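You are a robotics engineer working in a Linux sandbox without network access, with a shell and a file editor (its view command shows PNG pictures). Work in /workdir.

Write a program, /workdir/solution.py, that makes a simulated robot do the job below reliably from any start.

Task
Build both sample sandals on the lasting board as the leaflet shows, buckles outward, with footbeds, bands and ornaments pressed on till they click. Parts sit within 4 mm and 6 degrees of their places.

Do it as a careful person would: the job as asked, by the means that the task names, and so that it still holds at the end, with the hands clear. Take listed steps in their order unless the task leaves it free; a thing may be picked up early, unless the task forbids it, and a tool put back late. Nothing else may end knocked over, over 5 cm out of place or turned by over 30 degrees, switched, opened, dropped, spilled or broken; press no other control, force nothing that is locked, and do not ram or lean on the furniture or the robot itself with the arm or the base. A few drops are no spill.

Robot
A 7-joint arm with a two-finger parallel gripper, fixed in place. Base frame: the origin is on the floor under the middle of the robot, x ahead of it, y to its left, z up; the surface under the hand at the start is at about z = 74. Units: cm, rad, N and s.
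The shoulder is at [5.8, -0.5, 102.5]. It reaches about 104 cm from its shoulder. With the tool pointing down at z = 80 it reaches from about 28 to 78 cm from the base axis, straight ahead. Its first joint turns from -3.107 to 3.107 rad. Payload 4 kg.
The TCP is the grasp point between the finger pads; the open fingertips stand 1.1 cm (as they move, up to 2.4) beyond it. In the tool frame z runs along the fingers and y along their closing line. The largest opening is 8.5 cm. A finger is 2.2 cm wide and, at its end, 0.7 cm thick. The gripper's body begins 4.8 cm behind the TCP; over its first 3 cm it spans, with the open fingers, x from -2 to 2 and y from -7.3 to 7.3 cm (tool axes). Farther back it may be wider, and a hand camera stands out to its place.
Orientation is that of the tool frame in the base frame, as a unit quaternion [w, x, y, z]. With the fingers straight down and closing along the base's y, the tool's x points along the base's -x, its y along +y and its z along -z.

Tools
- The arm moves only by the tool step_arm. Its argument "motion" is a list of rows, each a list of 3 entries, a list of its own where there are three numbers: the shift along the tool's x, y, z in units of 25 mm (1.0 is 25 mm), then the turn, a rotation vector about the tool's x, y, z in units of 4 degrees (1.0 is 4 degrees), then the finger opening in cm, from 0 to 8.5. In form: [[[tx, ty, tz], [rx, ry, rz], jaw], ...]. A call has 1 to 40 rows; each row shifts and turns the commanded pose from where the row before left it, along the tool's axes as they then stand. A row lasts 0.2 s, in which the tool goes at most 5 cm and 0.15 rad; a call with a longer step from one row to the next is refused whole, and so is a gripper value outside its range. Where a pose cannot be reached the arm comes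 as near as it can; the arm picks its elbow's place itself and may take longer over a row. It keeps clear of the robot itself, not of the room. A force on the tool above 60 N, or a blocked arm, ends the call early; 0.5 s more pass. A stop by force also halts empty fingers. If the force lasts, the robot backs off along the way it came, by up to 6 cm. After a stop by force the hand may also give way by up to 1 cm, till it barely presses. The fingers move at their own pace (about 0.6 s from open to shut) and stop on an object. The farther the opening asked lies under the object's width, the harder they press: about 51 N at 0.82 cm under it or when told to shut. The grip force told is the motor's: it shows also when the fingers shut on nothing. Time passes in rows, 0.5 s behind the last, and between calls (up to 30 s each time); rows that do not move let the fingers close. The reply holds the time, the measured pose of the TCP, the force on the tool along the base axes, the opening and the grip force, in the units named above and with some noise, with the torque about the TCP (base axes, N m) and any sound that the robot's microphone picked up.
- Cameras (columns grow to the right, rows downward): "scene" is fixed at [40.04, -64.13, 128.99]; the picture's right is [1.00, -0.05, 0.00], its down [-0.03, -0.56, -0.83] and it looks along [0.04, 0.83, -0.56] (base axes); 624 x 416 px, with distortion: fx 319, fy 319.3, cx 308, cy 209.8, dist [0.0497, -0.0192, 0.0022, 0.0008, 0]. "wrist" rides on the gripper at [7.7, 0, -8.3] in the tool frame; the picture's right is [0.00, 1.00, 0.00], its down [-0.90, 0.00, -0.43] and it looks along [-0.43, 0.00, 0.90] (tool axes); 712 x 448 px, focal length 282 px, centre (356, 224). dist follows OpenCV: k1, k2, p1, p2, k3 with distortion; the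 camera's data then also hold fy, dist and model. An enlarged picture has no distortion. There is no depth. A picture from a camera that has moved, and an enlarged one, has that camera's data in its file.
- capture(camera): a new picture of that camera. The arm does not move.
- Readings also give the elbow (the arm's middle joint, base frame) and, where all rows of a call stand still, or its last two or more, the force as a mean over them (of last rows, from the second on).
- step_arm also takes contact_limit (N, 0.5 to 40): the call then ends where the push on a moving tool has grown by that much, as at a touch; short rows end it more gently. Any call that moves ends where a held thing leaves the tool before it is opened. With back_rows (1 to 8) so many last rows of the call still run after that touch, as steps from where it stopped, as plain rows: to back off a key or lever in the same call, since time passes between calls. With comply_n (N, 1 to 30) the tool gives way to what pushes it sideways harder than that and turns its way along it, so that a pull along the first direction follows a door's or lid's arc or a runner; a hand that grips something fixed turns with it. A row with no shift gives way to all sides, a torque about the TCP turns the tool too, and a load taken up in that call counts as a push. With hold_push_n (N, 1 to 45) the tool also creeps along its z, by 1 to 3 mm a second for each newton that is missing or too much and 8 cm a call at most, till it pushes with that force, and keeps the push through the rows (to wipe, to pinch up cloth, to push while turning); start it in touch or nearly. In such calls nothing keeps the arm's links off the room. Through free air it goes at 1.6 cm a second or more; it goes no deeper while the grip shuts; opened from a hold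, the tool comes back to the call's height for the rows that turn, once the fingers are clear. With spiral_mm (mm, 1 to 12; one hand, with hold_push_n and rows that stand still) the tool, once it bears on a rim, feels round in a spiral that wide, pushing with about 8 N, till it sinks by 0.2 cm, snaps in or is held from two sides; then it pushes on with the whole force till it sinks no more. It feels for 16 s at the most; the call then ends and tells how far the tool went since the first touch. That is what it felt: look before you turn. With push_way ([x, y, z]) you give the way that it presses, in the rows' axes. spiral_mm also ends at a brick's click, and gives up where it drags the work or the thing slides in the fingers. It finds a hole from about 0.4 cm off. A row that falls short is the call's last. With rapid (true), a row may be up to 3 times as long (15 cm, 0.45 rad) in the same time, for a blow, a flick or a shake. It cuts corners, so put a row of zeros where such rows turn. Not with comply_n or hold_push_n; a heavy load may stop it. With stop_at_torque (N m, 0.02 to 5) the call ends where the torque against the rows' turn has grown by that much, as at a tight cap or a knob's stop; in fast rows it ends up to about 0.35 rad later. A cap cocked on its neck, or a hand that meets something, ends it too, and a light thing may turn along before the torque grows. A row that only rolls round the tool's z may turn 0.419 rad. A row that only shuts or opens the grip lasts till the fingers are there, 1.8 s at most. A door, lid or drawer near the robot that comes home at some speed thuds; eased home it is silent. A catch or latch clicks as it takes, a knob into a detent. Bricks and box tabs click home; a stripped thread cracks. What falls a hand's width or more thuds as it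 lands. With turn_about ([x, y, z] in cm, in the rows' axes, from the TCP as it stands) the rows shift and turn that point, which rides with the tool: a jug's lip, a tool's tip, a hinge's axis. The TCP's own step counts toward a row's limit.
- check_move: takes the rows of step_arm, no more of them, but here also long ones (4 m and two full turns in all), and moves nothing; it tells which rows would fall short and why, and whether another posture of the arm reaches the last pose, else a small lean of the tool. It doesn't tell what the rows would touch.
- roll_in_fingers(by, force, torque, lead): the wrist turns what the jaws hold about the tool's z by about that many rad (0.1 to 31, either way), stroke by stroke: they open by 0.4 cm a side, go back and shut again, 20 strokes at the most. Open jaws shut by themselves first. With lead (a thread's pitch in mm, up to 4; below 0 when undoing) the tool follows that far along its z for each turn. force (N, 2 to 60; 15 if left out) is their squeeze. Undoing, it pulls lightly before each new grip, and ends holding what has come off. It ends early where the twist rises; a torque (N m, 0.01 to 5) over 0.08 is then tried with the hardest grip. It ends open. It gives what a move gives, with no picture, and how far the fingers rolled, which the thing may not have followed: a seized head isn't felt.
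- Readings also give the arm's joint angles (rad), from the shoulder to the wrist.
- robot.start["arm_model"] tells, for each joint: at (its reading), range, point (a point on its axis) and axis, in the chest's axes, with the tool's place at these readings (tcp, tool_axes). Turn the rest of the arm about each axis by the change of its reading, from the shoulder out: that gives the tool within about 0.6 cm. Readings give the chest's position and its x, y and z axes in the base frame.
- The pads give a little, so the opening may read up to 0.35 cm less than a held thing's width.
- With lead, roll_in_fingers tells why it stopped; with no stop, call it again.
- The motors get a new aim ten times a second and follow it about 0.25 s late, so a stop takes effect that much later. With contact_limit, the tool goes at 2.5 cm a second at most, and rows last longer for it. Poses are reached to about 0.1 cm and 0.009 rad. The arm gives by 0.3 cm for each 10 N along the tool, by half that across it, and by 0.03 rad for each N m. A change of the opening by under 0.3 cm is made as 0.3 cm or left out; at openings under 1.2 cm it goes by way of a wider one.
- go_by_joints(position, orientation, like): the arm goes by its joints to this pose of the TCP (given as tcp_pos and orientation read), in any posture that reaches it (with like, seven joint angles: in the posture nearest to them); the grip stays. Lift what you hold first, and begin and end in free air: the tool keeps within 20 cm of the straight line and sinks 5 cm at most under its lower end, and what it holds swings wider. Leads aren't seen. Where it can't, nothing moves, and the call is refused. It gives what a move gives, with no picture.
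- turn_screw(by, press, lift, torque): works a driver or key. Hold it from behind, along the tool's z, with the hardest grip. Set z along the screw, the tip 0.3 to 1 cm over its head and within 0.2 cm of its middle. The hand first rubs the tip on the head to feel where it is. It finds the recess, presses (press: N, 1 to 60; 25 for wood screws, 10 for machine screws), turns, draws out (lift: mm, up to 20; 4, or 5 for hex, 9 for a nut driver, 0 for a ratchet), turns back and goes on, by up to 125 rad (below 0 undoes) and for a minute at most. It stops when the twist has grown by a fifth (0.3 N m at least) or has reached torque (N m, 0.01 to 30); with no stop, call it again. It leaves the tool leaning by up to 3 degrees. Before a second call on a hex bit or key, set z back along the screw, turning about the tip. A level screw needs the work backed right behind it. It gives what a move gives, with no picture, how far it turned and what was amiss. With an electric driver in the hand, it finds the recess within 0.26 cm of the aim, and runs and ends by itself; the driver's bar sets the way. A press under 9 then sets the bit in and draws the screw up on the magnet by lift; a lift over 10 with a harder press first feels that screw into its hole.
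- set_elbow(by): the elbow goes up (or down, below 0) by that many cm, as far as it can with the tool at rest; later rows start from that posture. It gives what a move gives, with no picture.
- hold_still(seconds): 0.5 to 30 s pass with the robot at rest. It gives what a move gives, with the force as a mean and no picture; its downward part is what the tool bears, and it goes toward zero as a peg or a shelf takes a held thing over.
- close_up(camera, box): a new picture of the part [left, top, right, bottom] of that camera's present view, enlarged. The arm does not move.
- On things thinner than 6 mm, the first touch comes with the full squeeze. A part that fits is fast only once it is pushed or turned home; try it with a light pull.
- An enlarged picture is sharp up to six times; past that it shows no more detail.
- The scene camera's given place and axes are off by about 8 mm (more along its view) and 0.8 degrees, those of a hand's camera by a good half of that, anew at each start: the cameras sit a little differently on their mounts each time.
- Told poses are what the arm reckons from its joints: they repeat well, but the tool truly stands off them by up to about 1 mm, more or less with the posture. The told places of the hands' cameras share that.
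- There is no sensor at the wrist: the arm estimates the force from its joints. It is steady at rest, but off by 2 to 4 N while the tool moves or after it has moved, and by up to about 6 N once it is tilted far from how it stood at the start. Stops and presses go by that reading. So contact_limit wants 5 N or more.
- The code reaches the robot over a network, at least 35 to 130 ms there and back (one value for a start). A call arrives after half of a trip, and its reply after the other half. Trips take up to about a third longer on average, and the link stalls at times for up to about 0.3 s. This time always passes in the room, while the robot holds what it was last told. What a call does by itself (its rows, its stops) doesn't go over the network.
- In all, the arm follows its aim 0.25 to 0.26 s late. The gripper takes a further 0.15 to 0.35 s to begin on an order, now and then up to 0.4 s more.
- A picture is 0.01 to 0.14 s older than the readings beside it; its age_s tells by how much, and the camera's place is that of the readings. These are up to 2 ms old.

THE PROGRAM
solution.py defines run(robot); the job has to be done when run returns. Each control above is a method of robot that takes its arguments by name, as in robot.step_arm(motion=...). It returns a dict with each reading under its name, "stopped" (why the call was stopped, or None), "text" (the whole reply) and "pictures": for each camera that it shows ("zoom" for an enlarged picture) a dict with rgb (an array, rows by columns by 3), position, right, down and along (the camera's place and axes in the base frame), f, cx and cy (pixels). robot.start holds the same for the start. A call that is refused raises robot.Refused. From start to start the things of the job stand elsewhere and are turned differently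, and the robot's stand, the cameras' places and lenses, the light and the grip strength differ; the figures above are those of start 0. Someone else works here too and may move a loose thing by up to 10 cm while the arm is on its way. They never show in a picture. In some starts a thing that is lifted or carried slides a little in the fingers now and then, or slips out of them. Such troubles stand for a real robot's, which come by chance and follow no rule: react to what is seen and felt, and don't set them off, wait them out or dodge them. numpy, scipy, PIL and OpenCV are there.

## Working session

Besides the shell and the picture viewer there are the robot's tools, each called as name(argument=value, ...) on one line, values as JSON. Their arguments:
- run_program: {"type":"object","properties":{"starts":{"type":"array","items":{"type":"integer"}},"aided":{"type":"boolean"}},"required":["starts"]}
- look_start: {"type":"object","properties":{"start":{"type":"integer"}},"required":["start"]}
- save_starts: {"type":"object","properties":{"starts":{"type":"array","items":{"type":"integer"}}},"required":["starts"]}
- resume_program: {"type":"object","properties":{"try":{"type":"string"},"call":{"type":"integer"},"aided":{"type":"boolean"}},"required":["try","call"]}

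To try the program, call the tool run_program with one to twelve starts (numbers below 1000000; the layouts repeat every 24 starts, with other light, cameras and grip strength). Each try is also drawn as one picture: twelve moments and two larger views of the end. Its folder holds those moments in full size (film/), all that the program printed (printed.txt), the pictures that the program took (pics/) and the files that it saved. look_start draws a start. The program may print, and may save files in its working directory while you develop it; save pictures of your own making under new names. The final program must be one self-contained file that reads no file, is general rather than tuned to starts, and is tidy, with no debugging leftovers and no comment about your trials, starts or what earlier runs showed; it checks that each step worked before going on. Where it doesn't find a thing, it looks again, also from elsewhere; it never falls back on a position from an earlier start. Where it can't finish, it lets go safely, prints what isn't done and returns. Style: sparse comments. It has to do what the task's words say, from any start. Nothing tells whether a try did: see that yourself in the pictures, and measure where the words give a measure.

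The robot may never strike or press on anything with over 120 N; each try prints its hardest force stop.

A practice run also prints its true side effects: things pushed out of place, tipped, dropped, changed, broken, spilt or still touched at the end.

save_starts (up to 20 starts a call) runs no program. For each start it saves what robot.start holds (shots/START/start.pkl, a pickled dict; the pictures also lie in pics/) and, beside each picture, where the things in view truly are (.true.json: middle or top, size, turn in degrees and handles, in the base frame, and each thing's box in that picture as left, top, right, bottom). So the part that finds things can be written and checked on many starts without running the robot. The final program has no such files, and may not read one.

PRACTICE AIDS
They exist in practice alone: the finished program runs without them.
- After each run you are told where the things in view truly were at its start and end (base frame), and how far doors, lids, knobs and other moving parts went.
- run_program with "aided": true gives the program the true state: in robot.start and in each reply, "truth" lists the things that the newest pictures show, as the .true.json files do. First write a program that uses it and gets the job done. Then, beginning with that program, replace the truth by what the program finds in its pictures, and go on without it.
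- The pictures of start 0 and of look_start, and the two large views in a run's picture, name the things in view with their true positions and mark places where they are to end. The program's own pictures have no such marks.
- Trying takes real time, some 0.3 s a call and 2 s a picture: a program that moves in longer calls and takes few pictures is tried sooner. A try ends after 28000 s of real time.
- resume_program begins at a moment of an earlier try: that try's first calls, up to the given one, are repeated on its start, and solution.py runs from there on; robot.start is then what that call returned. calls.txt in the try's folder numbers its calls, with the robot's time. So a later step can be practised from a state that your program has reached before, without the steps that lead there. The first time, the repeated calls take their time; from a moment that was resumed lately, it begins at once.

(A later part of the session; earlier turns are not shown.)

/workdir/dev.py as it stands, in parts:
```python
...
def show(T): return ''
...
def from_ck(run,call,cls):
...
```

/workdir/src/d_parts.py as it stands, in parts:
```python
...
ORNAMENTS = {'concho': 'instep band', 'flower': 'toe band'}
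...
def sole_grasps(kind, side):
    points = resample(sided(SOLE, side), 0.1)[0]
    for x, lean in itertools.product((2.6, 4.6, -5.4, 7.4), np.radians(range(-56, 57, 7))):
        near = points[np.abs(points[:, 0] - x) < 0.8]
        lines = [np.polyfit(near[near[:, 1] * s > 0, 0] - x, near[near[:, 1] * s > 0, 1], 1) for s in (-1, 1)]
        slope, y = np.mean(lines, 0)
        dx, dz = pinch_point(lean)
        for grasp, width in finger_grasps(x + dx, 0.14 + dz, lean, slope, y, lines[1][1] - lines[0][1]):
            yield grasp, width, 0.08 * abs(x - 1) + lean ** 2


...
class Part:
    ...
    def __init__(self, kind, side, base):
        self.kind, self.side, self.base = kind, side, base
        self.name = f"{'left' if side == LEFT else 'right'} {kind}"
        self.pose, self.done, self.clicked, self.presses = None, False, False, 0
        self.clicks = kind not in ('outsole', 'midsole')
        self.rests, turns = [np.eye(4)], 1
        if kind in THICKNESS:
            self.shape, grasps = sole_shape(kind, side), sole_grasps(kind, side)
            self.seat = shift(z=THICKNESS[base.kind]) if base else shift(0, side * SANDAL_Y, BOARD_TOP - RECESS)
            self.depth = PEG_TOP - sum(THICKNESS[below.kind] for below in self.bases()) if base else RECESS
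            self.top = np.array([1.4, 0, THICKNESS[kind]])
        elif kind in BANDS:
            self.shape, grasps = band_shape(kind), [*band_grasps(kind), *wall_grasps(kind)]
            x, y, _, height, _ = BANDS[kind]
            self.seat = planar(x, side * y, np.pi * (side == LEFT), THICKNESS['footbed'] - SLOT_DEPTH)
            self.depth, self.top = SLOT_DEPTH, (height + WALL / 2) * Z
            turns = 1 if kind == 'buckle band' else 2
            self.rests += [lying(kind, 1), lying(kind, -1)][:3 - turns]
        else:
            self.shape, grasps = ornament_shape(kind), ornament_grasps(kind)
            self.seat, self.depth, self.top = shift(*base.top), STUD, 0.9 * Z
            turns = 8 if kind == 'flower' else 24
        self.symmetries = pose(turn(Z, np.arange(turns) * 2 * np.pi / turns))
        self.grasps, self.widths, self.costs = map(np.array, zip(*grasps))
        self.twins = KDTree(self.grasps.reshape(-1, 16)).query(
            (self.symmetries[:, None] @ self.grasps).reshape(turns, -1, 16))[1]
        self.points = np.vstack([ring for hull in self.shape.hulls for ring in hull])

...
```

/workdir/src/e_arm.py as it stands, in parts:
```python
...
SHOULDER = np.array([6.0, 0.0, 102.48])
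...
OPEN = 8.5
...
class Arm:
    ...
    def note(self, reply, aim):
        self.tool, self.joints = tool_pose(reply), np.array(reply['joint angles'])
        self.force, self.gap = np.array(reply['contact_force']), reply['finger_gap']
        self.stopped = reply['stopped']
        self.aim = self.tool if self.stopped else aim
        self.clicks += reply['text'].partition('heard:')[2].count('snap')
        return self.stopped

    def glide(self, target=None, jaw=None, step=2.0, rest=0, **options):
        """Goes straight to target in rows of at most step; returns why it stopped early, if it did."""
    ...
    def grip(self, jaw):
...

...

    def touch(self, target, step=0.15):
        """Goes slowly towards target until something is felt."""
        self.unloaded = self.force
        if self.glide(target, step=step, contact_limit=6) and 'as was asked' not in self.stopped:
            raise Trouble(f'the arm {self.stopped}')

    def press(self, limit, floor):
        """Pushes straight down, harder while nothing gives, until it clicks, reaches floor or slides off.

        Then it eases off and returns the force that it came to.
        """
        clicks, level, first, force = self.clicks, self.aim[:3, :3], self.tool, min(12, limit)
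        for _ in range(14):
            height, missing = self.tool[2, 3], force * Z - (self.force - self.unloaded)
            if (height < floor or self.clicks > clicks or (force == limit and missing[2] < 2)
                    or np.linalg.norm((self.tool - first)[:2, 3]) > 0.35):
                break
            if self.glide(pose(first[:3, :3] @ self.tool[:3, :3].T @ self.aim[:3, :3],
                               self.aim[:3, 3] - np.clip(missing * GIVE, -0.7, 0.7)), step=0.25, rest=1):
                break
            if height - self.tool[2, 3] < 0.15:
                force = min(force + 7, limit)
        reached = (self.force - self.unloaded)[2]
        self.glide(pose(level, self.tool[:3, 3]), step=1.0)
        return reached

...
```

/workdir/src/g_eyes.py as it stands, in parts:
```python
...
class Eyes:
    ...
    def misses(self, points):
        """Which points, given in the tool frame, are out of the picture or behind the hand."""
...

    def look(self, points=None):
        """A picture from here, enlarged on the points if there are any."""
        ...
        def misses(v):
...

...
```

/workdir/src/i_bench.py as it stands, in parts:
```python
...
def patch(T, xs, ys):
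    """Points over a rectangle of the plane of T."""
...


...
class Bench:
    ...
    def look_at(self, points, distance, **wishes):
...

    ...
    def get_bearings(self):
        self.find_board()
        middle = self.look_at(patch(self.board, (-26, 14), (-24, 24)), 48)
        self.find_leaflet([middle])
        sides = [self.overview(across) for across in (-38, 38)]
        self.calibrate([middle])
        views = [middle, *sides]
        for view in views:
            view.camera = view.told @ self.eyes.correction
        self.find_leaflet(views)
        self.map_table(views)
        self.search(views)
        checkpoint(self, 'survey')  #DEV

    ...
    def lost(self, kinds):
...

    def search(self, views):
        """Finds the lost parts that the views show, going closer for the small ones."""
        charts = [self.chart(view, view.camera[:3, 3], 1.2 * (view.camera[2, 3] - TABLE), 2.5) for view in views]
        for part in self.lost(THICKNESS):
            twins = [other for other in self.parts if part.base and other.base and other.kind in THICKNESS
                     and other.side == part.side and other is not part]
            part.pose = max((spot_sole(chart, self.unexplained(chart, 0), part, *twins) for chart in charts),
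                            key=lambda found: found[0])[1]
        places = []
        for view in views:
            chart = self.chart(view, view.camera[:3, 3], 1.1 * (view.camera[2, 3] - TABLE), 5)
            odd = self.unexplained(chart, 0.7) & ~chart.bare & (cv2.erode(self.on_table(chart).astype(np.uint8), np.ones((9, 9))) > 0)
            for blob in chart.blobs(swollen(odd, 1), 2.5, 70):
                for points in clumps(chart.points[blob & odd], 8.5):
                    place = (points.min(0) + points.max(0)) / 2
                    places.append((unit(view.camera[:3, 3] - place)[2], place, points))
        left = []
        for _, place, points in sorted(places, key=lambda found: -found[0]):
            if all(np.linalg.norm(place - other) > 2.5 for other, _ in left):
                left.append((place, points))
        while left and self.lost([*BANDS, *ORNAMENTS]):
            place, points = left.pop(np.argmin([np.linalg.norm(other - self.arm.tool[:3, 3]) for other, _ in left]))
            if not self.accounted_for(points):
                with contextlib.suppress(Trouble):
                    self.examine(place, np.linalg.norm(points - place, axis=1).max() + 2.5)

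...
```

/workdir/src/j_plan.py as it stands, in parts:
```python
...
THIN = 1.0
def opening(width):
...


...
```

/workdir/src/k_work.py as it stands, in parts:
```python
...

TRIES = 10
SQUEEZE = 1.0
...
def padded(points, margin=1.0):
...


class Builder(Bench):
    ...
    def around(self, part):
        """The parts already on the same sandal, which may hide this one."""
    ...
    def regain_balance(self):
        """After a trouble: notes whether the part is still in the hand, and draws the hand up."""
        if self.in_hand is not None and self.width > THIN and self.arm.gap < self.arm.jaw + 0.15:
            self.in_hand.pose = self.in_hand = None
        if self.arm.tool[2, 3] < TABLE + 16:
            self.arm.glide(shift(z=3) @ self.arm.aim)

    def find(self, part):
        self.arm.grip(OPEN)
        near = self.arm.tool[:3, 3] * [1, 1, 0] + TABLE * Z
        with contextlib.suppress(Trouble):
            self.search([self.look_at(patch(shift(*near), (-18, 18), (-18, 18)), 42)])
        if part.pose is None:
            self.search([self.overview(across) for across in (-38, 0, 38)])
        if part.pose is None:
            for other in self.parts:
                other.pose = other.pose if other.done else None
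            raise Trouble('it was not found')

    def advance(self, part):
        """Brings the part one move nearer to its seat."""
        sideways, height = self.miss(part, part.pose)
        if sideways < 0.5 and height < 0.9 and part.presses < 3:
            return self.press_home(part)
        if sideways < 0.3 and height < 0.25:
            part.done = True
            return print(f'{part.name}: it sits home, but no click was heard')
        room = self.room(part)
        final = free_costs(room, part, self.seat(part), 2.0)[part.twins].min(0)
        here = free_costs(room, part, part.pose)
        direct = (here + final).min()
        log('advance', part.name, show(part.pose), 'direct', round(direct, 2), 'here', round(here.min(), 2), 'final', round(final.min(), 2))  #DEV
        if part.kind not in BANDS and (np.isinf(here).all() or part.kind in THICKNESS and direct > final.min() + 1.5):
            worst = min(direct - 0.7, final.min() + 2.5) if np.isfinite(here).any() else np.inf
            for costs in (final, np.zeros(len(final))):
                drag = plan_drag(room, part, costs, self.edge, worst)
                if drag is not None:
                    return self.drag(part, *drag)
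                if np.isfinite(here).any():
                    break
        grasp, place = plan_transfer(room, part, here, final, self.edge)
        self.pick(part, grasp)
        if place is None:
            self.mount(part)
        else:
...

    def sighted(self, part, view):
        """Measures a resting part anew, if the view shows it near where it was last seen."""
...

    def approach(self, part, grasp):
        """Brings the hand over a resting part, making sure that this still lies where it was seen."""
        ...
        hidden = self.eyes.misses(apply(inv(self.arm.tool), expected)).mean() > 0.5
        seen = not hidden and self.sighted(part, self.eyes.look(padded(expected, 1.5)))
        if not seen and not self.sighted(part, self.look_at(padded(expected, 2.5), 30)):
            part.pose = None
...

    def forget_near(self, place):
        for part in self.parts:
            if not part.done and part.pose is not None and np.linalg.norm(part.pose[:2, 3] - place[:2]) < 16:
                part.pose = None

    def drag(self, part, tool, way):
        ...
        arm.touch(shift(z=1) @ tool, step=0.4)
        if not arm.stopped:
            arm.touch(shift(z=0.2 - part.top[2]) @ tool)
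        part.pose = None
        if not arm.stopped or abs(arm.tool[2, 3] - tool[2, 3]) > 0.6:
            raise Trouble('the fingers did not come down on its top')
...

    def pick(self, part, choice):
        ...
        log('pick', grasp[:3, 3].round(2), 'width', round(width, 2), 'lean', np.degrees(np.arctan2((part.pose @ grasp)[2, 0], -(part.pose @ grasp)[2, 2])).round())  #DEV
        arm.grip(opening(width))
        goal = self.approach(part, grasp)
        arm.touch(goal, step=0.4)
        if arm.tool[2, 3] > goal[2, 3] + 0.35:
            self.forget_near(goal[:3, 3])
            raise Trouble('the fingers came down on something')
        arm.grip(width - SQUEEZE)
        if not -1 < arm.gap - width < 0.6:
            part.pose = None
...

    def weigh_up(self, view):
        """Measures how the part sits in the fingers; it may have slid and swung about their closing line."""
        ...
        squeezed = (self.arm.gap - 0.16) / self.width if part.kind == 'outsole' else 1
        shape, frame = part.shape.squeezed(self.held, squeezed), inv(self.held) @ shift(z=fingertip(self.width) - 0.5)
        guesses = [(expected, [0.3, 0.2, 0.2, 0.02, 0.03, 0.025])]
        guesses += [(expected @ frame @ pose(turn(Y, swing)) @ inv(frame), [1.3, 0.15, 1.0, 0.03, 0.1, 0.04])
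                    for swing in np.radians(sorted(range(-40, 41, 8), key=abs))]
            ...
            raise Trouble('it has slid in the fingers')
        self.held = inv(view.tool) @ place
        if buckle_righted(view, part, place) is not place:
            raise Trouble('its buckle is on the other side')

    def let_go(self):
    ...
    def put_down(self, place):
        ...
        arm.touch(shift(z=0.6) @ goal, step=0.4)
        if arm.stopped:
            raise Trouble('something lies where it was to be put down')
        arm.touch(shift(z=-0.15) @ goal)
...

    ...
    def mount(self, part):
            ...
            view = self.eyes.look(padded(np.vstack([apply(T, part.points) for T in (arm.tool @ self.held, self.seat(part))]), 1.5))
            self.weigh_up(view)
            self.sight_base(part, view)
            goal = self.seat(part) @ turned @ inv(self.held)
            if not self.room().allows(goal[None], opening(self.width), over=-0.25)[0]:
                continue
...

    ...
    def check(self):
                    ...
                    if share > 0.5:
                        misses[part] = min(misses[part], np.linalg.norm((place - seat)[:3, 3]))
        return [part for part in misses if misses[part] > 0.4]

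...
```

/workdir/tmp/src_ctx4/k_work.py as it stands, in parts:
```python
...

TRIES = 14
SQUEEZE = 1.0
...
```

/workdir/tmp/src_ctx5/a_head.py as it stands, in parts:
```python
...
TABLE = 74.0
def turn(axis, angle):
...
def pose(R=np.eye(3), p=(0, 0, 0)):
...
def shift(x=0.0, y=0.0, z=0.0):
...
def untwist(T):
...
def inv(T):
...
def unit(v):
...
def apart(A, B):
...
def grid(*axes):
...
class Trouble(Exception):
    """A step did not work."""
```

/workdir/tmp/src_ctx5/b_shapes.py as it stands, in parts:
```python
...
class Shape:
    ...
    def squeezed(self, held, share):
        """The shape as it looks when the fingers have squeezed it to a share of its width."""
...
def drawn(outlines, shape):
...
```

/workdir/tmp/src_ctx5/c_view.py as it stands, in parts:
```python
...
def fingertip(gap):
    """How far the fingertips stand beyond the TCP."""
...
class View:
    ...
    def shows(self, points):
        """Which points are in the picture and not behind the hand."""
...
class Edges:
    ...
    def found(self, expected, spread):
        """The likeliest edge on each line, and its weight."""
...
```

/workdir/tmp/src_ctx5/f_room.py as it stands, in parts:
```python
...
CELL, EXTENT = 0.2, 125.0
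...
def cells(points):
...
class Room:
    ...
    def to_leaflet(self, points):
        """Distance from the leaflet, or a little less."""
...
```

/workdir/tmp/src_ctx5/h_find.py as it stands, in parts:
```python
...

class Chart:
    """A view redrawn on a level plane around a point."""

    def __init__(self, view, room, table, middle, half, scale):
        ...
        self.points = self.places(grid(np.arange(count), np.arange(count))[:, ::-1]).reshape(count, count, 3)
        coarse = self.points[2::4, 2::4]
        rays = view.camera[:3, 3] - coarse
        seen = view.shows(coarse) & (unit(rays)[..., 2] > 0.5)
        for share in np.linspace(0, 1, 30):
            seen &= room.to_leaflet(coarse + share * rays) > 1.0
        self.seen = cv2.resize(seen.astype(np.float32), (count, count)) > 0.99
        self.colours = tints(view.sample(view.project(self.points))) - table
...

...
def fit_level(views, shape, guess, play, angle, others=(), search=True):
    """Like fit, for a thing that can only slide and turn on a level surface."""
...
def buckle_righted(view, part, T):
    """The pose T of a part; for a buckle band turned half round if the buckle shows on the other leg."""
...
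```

```bash
cd /workdir && python3 - <<'E'
def between(a,b,new):
    global s
    i=s.index(a); j=s.index(b,i+1) if b else len(s); s=s[:i]+new+s[j:]
def sub(a,b):
    global s
    assert a in s,a; s=s.replace(a,b,1)
f='src/e_arm.py'; s=open(f).read()
between('    def touch(self','    def press(','''    def touch(self, target, step=0.15):
        """Goes slowly towards target until something is felt; the force is noisy, so a touch must repeat."""
        self.unloaded, last = self.force, None
        for _ in range(4):
            if self.glide(target, step=step, contact_limit=6) and 'as was asked' not in self.stopped:
                raise Trouble(f'the arm {self.stopped}')
            if not self.stopped or apart(self.tool, target)[0] < 0.45 or last is not None and apart(self.tool, last)[0] < 0.2:
                return
            last = self.tool

''')
sub("        self.stopped = reply['stopped']\n","        self.stopped, self.squeezing = reply['stopped'], reply['finger_force'] > 5\n")
open(f,'w').write(s)

f='src/d_parts.py'; s=open(f).read()
sub("yield grasp, width, 0.08 * abs(x - 1) + lean ** 2","# The soft outsole droops and turns when it is held far from its middle.\n            yield grasp, width, (0.3 if kind == 'outsole' else 0.08) * abs(x - 1) + lean ** 2")
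open(f,'w').write(s)

f='src/k_work.py'; s=open(f).read()
sub("TRIES = 10","TRIES = 14")
sub("self.width > THIN and self.arm.gap < self.arm.jaw + 0.15","self.width > THIN and not self.arm.squeezing")
sub("if not -1 < arm.gap - width < 0.6:","if abs(arm.gap - width) > 1 or width > THIN and not arm.squeezing:")
sub('''        arm.grip(opening(width))
        goal = self.approach(part, grasp)
''','''        arm.grip(opening(width))
        goal = self.approach(part, grasp)
        # If it has to be picked up again, other grasps get their turn.
        part.costs = part.costs + 0.2 * (np.abs(part.grasps - grasp).max((1, 2)) < 0.7) * (part.picks > 0)
        part.picks += 1
''')
between('    def sighted','    def approach','''    def sighted(self, part, view, least):
        """Measures a resting part anew, if the view shows it near where it was last seen."""
        for play, angle in ((0.6, 0.1), (1.8, 0.35)):
            with contextlib.suppress(Trouble):
                place, share = fit_level([view], part.shape, part.pose, play, angle, self.around(part))
                log('sight', show(part.pose), show(place), round(share, 2))  #DEV
                if share > least:
                    part.pose = buckle_righted(view, part, place)
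                    return True
        return False

''')
sub("self.eyes.look(padded(expected, 1.5)))","self.eyes.look(padded(expected, 1.5)), 0.62)")
sub("self.look_at(padded(expected, 2.5), 30)):","self.look_at(padded(expected, 2.5), 30), 0.5):")
sub("if not arm.stopped or abs(arm.tool[2, 3] - tool[2, 3]) > 0.6:","if abs(arm.tool[2, 3] - tool[2, 3]) > 0.45:")
sub('''        shape, frame = part.shape.squeezed(self.held, squeezed), inv(self.held) @ shift(z=fingertip(self.width) - 0.5)
        guesses = [(expected, [0.3, 0.2, 0.2, 0.02, 0.03, 0.025])]
''','''        shape, pinch = part.shape.squeezed(self.held, squeezed), inv(self.held) @ shift(z=fingertip(self.width) - 0.5)
        frame = pinch @ pose(turn(Y, np.arctan2(pinch[2, 0], pinch[2, 2])))
        guesses = [(expected, [0.3, 0.2, 0.25, 0.02, 0.03, 0.025]), (expected, [0.6, 0.15, 0.3, 0.03, 0.1, 0.2])]
''')
sub("[1.3, 0.15, 1.0, 0.03, 0.1, 0.04]","[1.1, 0.15, 1.2, 0.03, 0.1, 0.04]")
sub('''        self.held = inv(view.tool) @ place
''','''        self.held = inv(view.tool) @ place
        if part.kind in ORNAMENTS and self.held[2, :3] @ part.grasped[2, :3] < 0.97:
            raise Trouble('it has tipped in the fingers')
''') if False else None
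sub('''            self.weigh_up(view)
            self.sight_base''','''            self.weigh_up(view)
            if part.kind in ORNAMENTS and (self.picked_at @ self.held)[2, 2] < 0.97:
                raise Trouble('it has tipped in the fingers')
            self.sight_base''')
sub('''        if arm.stopped:
            raise Trouble('something lies''','''        if arm.tool[2, 3] > goal[2, 3] + 0.9:
            self.forget_near(place[:3, 3])
            raise Trouble('something lies''')
sub('''        if not arm.stopped:
            arm.touch(shift(z=0.2 - part.top[2]) @ tool)''','''        if arm.tool[2, 3] < tool[2, 3] + 1.4:
            arm.touch(shift(z=0.2 - part.top[2]) @ tool)''')
sub('''        if not arm.stopped:
            arm.glide(rest=1)
''','''        if arm.tool[2, 3] < home + part.depth + 0.9:
            arm.glide(rest=1)
''')
between('    def find(self','    def advance','''    def find(self, part):
        self.arm.grip(OPEN)
        near = self.arm.tool[:3, 3] * [1, 1, 0] + TABLE * Z
        self.sweep([self.look_at(patch(shift(*near), (-18, 18), (-18, 18)), 42)])
        if part.pose is None:
            self.forget_near(near, np.inf)
            raise Trouble('it was not found')

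''')
sub("def forget_near(self, place):","def forget_near(self, place, reach=16):")
sub("place[:2]) < 16:","place[:2]) < reach:")
sub("misses[part] = min(misses[part], np.linalg.norm((place - seat)[:3, 3]))","off = (place - seat)[:3, 3]\n                        misses[part] = min(misses[part], max(np.hypot(*off[:2]), abs(off[2])))")
open(f,'w').write(s)

f='src/d_parts.py'; s=open(f).read()
sub("self.pose, self.done, self.clicked, self.presses = None, False, False, 0","self.pose, self.done, self.clicked, self.picks, self.presses = None, False, False, 0, 0")
open(f,'w').write(s)

f='src/i_bench.py'; s=open(f).read()
sub("        self.search(views)\n        checkpoint","        self.sweep(views)\n        checkpoint")
sub('''    def search(self, views):''','''    def sweep(self, views):
        """Searches the views, and then the parts of the table that have been seen least, until no part is lost."""
        spots = grid(np.arange(-110, 110, 3.0), np.arange(-110, 110, 3.0), (TABLE + 1,))
        room = self.room()
        inside = drawn([(self.edge + EXTENT) / CELL], room.heights.shape)[tuple(cells(spots).T[::-1])] > 0
        spots = spots[inside & (room.to_leaflet(spots) > 1) & (np.linalg.norm(spots - SHOULDER, axis=1) < 106)]
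        near = np.linalg.norm(spots[:, None] - spots, axis=2) < 17
        doubt, fresh = np.ones(len(spots)), views
        for _ in range(8):
            self.search(fresh)
            if all(part.pose is not None for part in self.parts):
                return
            for view in fresh:
                doubt[np.all([in_sight(view, room, spots + way) for way in grid((-2, 2), (-2, 2), (0,))], 0)] *= 0.1
            chosen = near[(near @ doubt).argmax()]
            chosen = chosen & (doubt > 0.5 * doubt[chosen].max())
            doubt[chosen] *= 0.5
            views, fresh = [*views], []
            with contextlib.suppress(Trouble):
                fresh.append(self.look_at(spots[chosen], 40, avoid=views))
            views += fresh

    def search(self, views):''')
sub('''for chart in charts),
                            key=lambda found: found[0])[1]''','''for chart in charts),
                            key=lambda found: found[0], default=(0, None))[1]''')
open(f,'w').write(s)

f='src/h_find.py'; s=open(f).read()
sub('''        coarse = self.points[2::4, 2::4]
        rays = view.camera[:3, 3] - coarse
        seen = view.shows(coarse) & (unit(rays)[..., 2] > 0.5)
        for share in np.linspace(0, 1, 30):
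            seen &= room.to_leaflet(coarse + share * rays) > 1.0
''','''        seen = in_sight(view, room, self.points[2::4, 2::4])
''')
sub('''class Chart:''','''def in_sight(view, room, points):
    """Which points the view shows, steeply enough and clear of the leaflet."""
    rays = view.camera[:3, 3] - points
    seen = view.shows(points) & (unit(rays)[..., 2] > 0.5)
    for share in np.linspace(0, 1, 30):
        seen &= room.to_leaflet(points + share * rays) > 1.0
    return seen


class Chart:''')
open(f,'w').write(s)
E
cat > tmp/t2.py <<'E'
exec(open('dev.py').read())
def log(*a): print(*a)
def tw(T):
    v = untwist(T); return '[%.2f %.2f %.2f | %.1f %.1f %.1f]' % (*v[:3], *np.degrees(v[3:]))
for name,ck,calls,pos,k in (('026_start46',77,(86,103,120),[-5.31,0.01,1.93],1),('026_start18',59,(71,106),[-5.52,-0.01,2.04],1)):
    b=from_ck(name,ck,Builder); part=b.parts[k]
    for c in calls:
        v=b.V[c]; g=max(np.flatnonzero(np.linalg.norm(part.grasps[:,:3,3]-pos,axis=1)<0.03),key=lambda g:(v.tool@inv(part.grasps[g]))[2,2])
        b.in_hand,b.held,b.width,b.arm.gap=part,inv(part.grasps[g]),7.42,v.gap; t=time.time()
        try: b.weigh_up(v)
        except Trouble as e: print(e)
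        print(round(time.time()-t,1))
E
python3 tmp/t2.py
```

```text
in hand 12 [0.17 0.10 0.14 | 2.5 -3.4 -11.1] 0.5
it has slid in the fingers
0.7
in hand 12 [0.26 0.05 0.16 | 1.8 -3.5 -8.1] 0.57
it has slid in the fingers
0.9
in hand 12 [0.29 0.08 0.15 | 2.2 -2.7 -9.5] 0.52
it has slid in the fingers
0.6
in hand 12 [0.41 0.00 0.23 | 0.9 -9.2 -0.6] 0.74
0.6
in hand 12 [0.38 -0.00 0.23 | 0.7 -9.3 -0.7] 0.7
0.6
```

```bash
cd /workdir; ls; wc -l src/*.py; cat build.sh final.sh
```

```text
build.sh
dev.py
dev_fit.py
dev_img.py
dev_kin.py
final.sh
lg.sh
lib0.py
mont.py
pics
resume.py
runs
shots
sl.sh
solution.py
src
start0
stats.py
tmp
   72 src/a_head.py
  113 src/b_shapes.py
  173 src/c_view.py
  214 src/d_parts.py
  133 src/e_arm.py
  155 src/f_room.py
   85 src/g_eyes.py
  173 src/h_find.py
  246 src/i_bench.py
  163 src/j_plan.py
  393 src/k_work.py
   17 src/z_run.py
 1937 total
#!/bin/bash
# build.sh [extra files...]: concatenates src/*.py (+ extras) into solution.py
cd /workdir; cat src/*.py "$@" > solution.py; python3 -c "import ast;ast.parse(open('/workdir/solution.py').read())"; wc -l solution.py
#!/bin/bash
# final build: no dev lines
cd /workdir; cat src/*.py | python3 -c "
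import sys,re
for l in sys.stdin:
    m=re.match(r'(\\s*).*#DEV ?(.*)\\n',l)
    if not m: sys.stdout.write(l)
    elif m[2]: print(m[1]+m[2])
" > solution.py; python3 -c "import ast;ast.parse(open('/workdir/solution.py').read())"; wc -l solution.py; grep -c DEV solution.py
```

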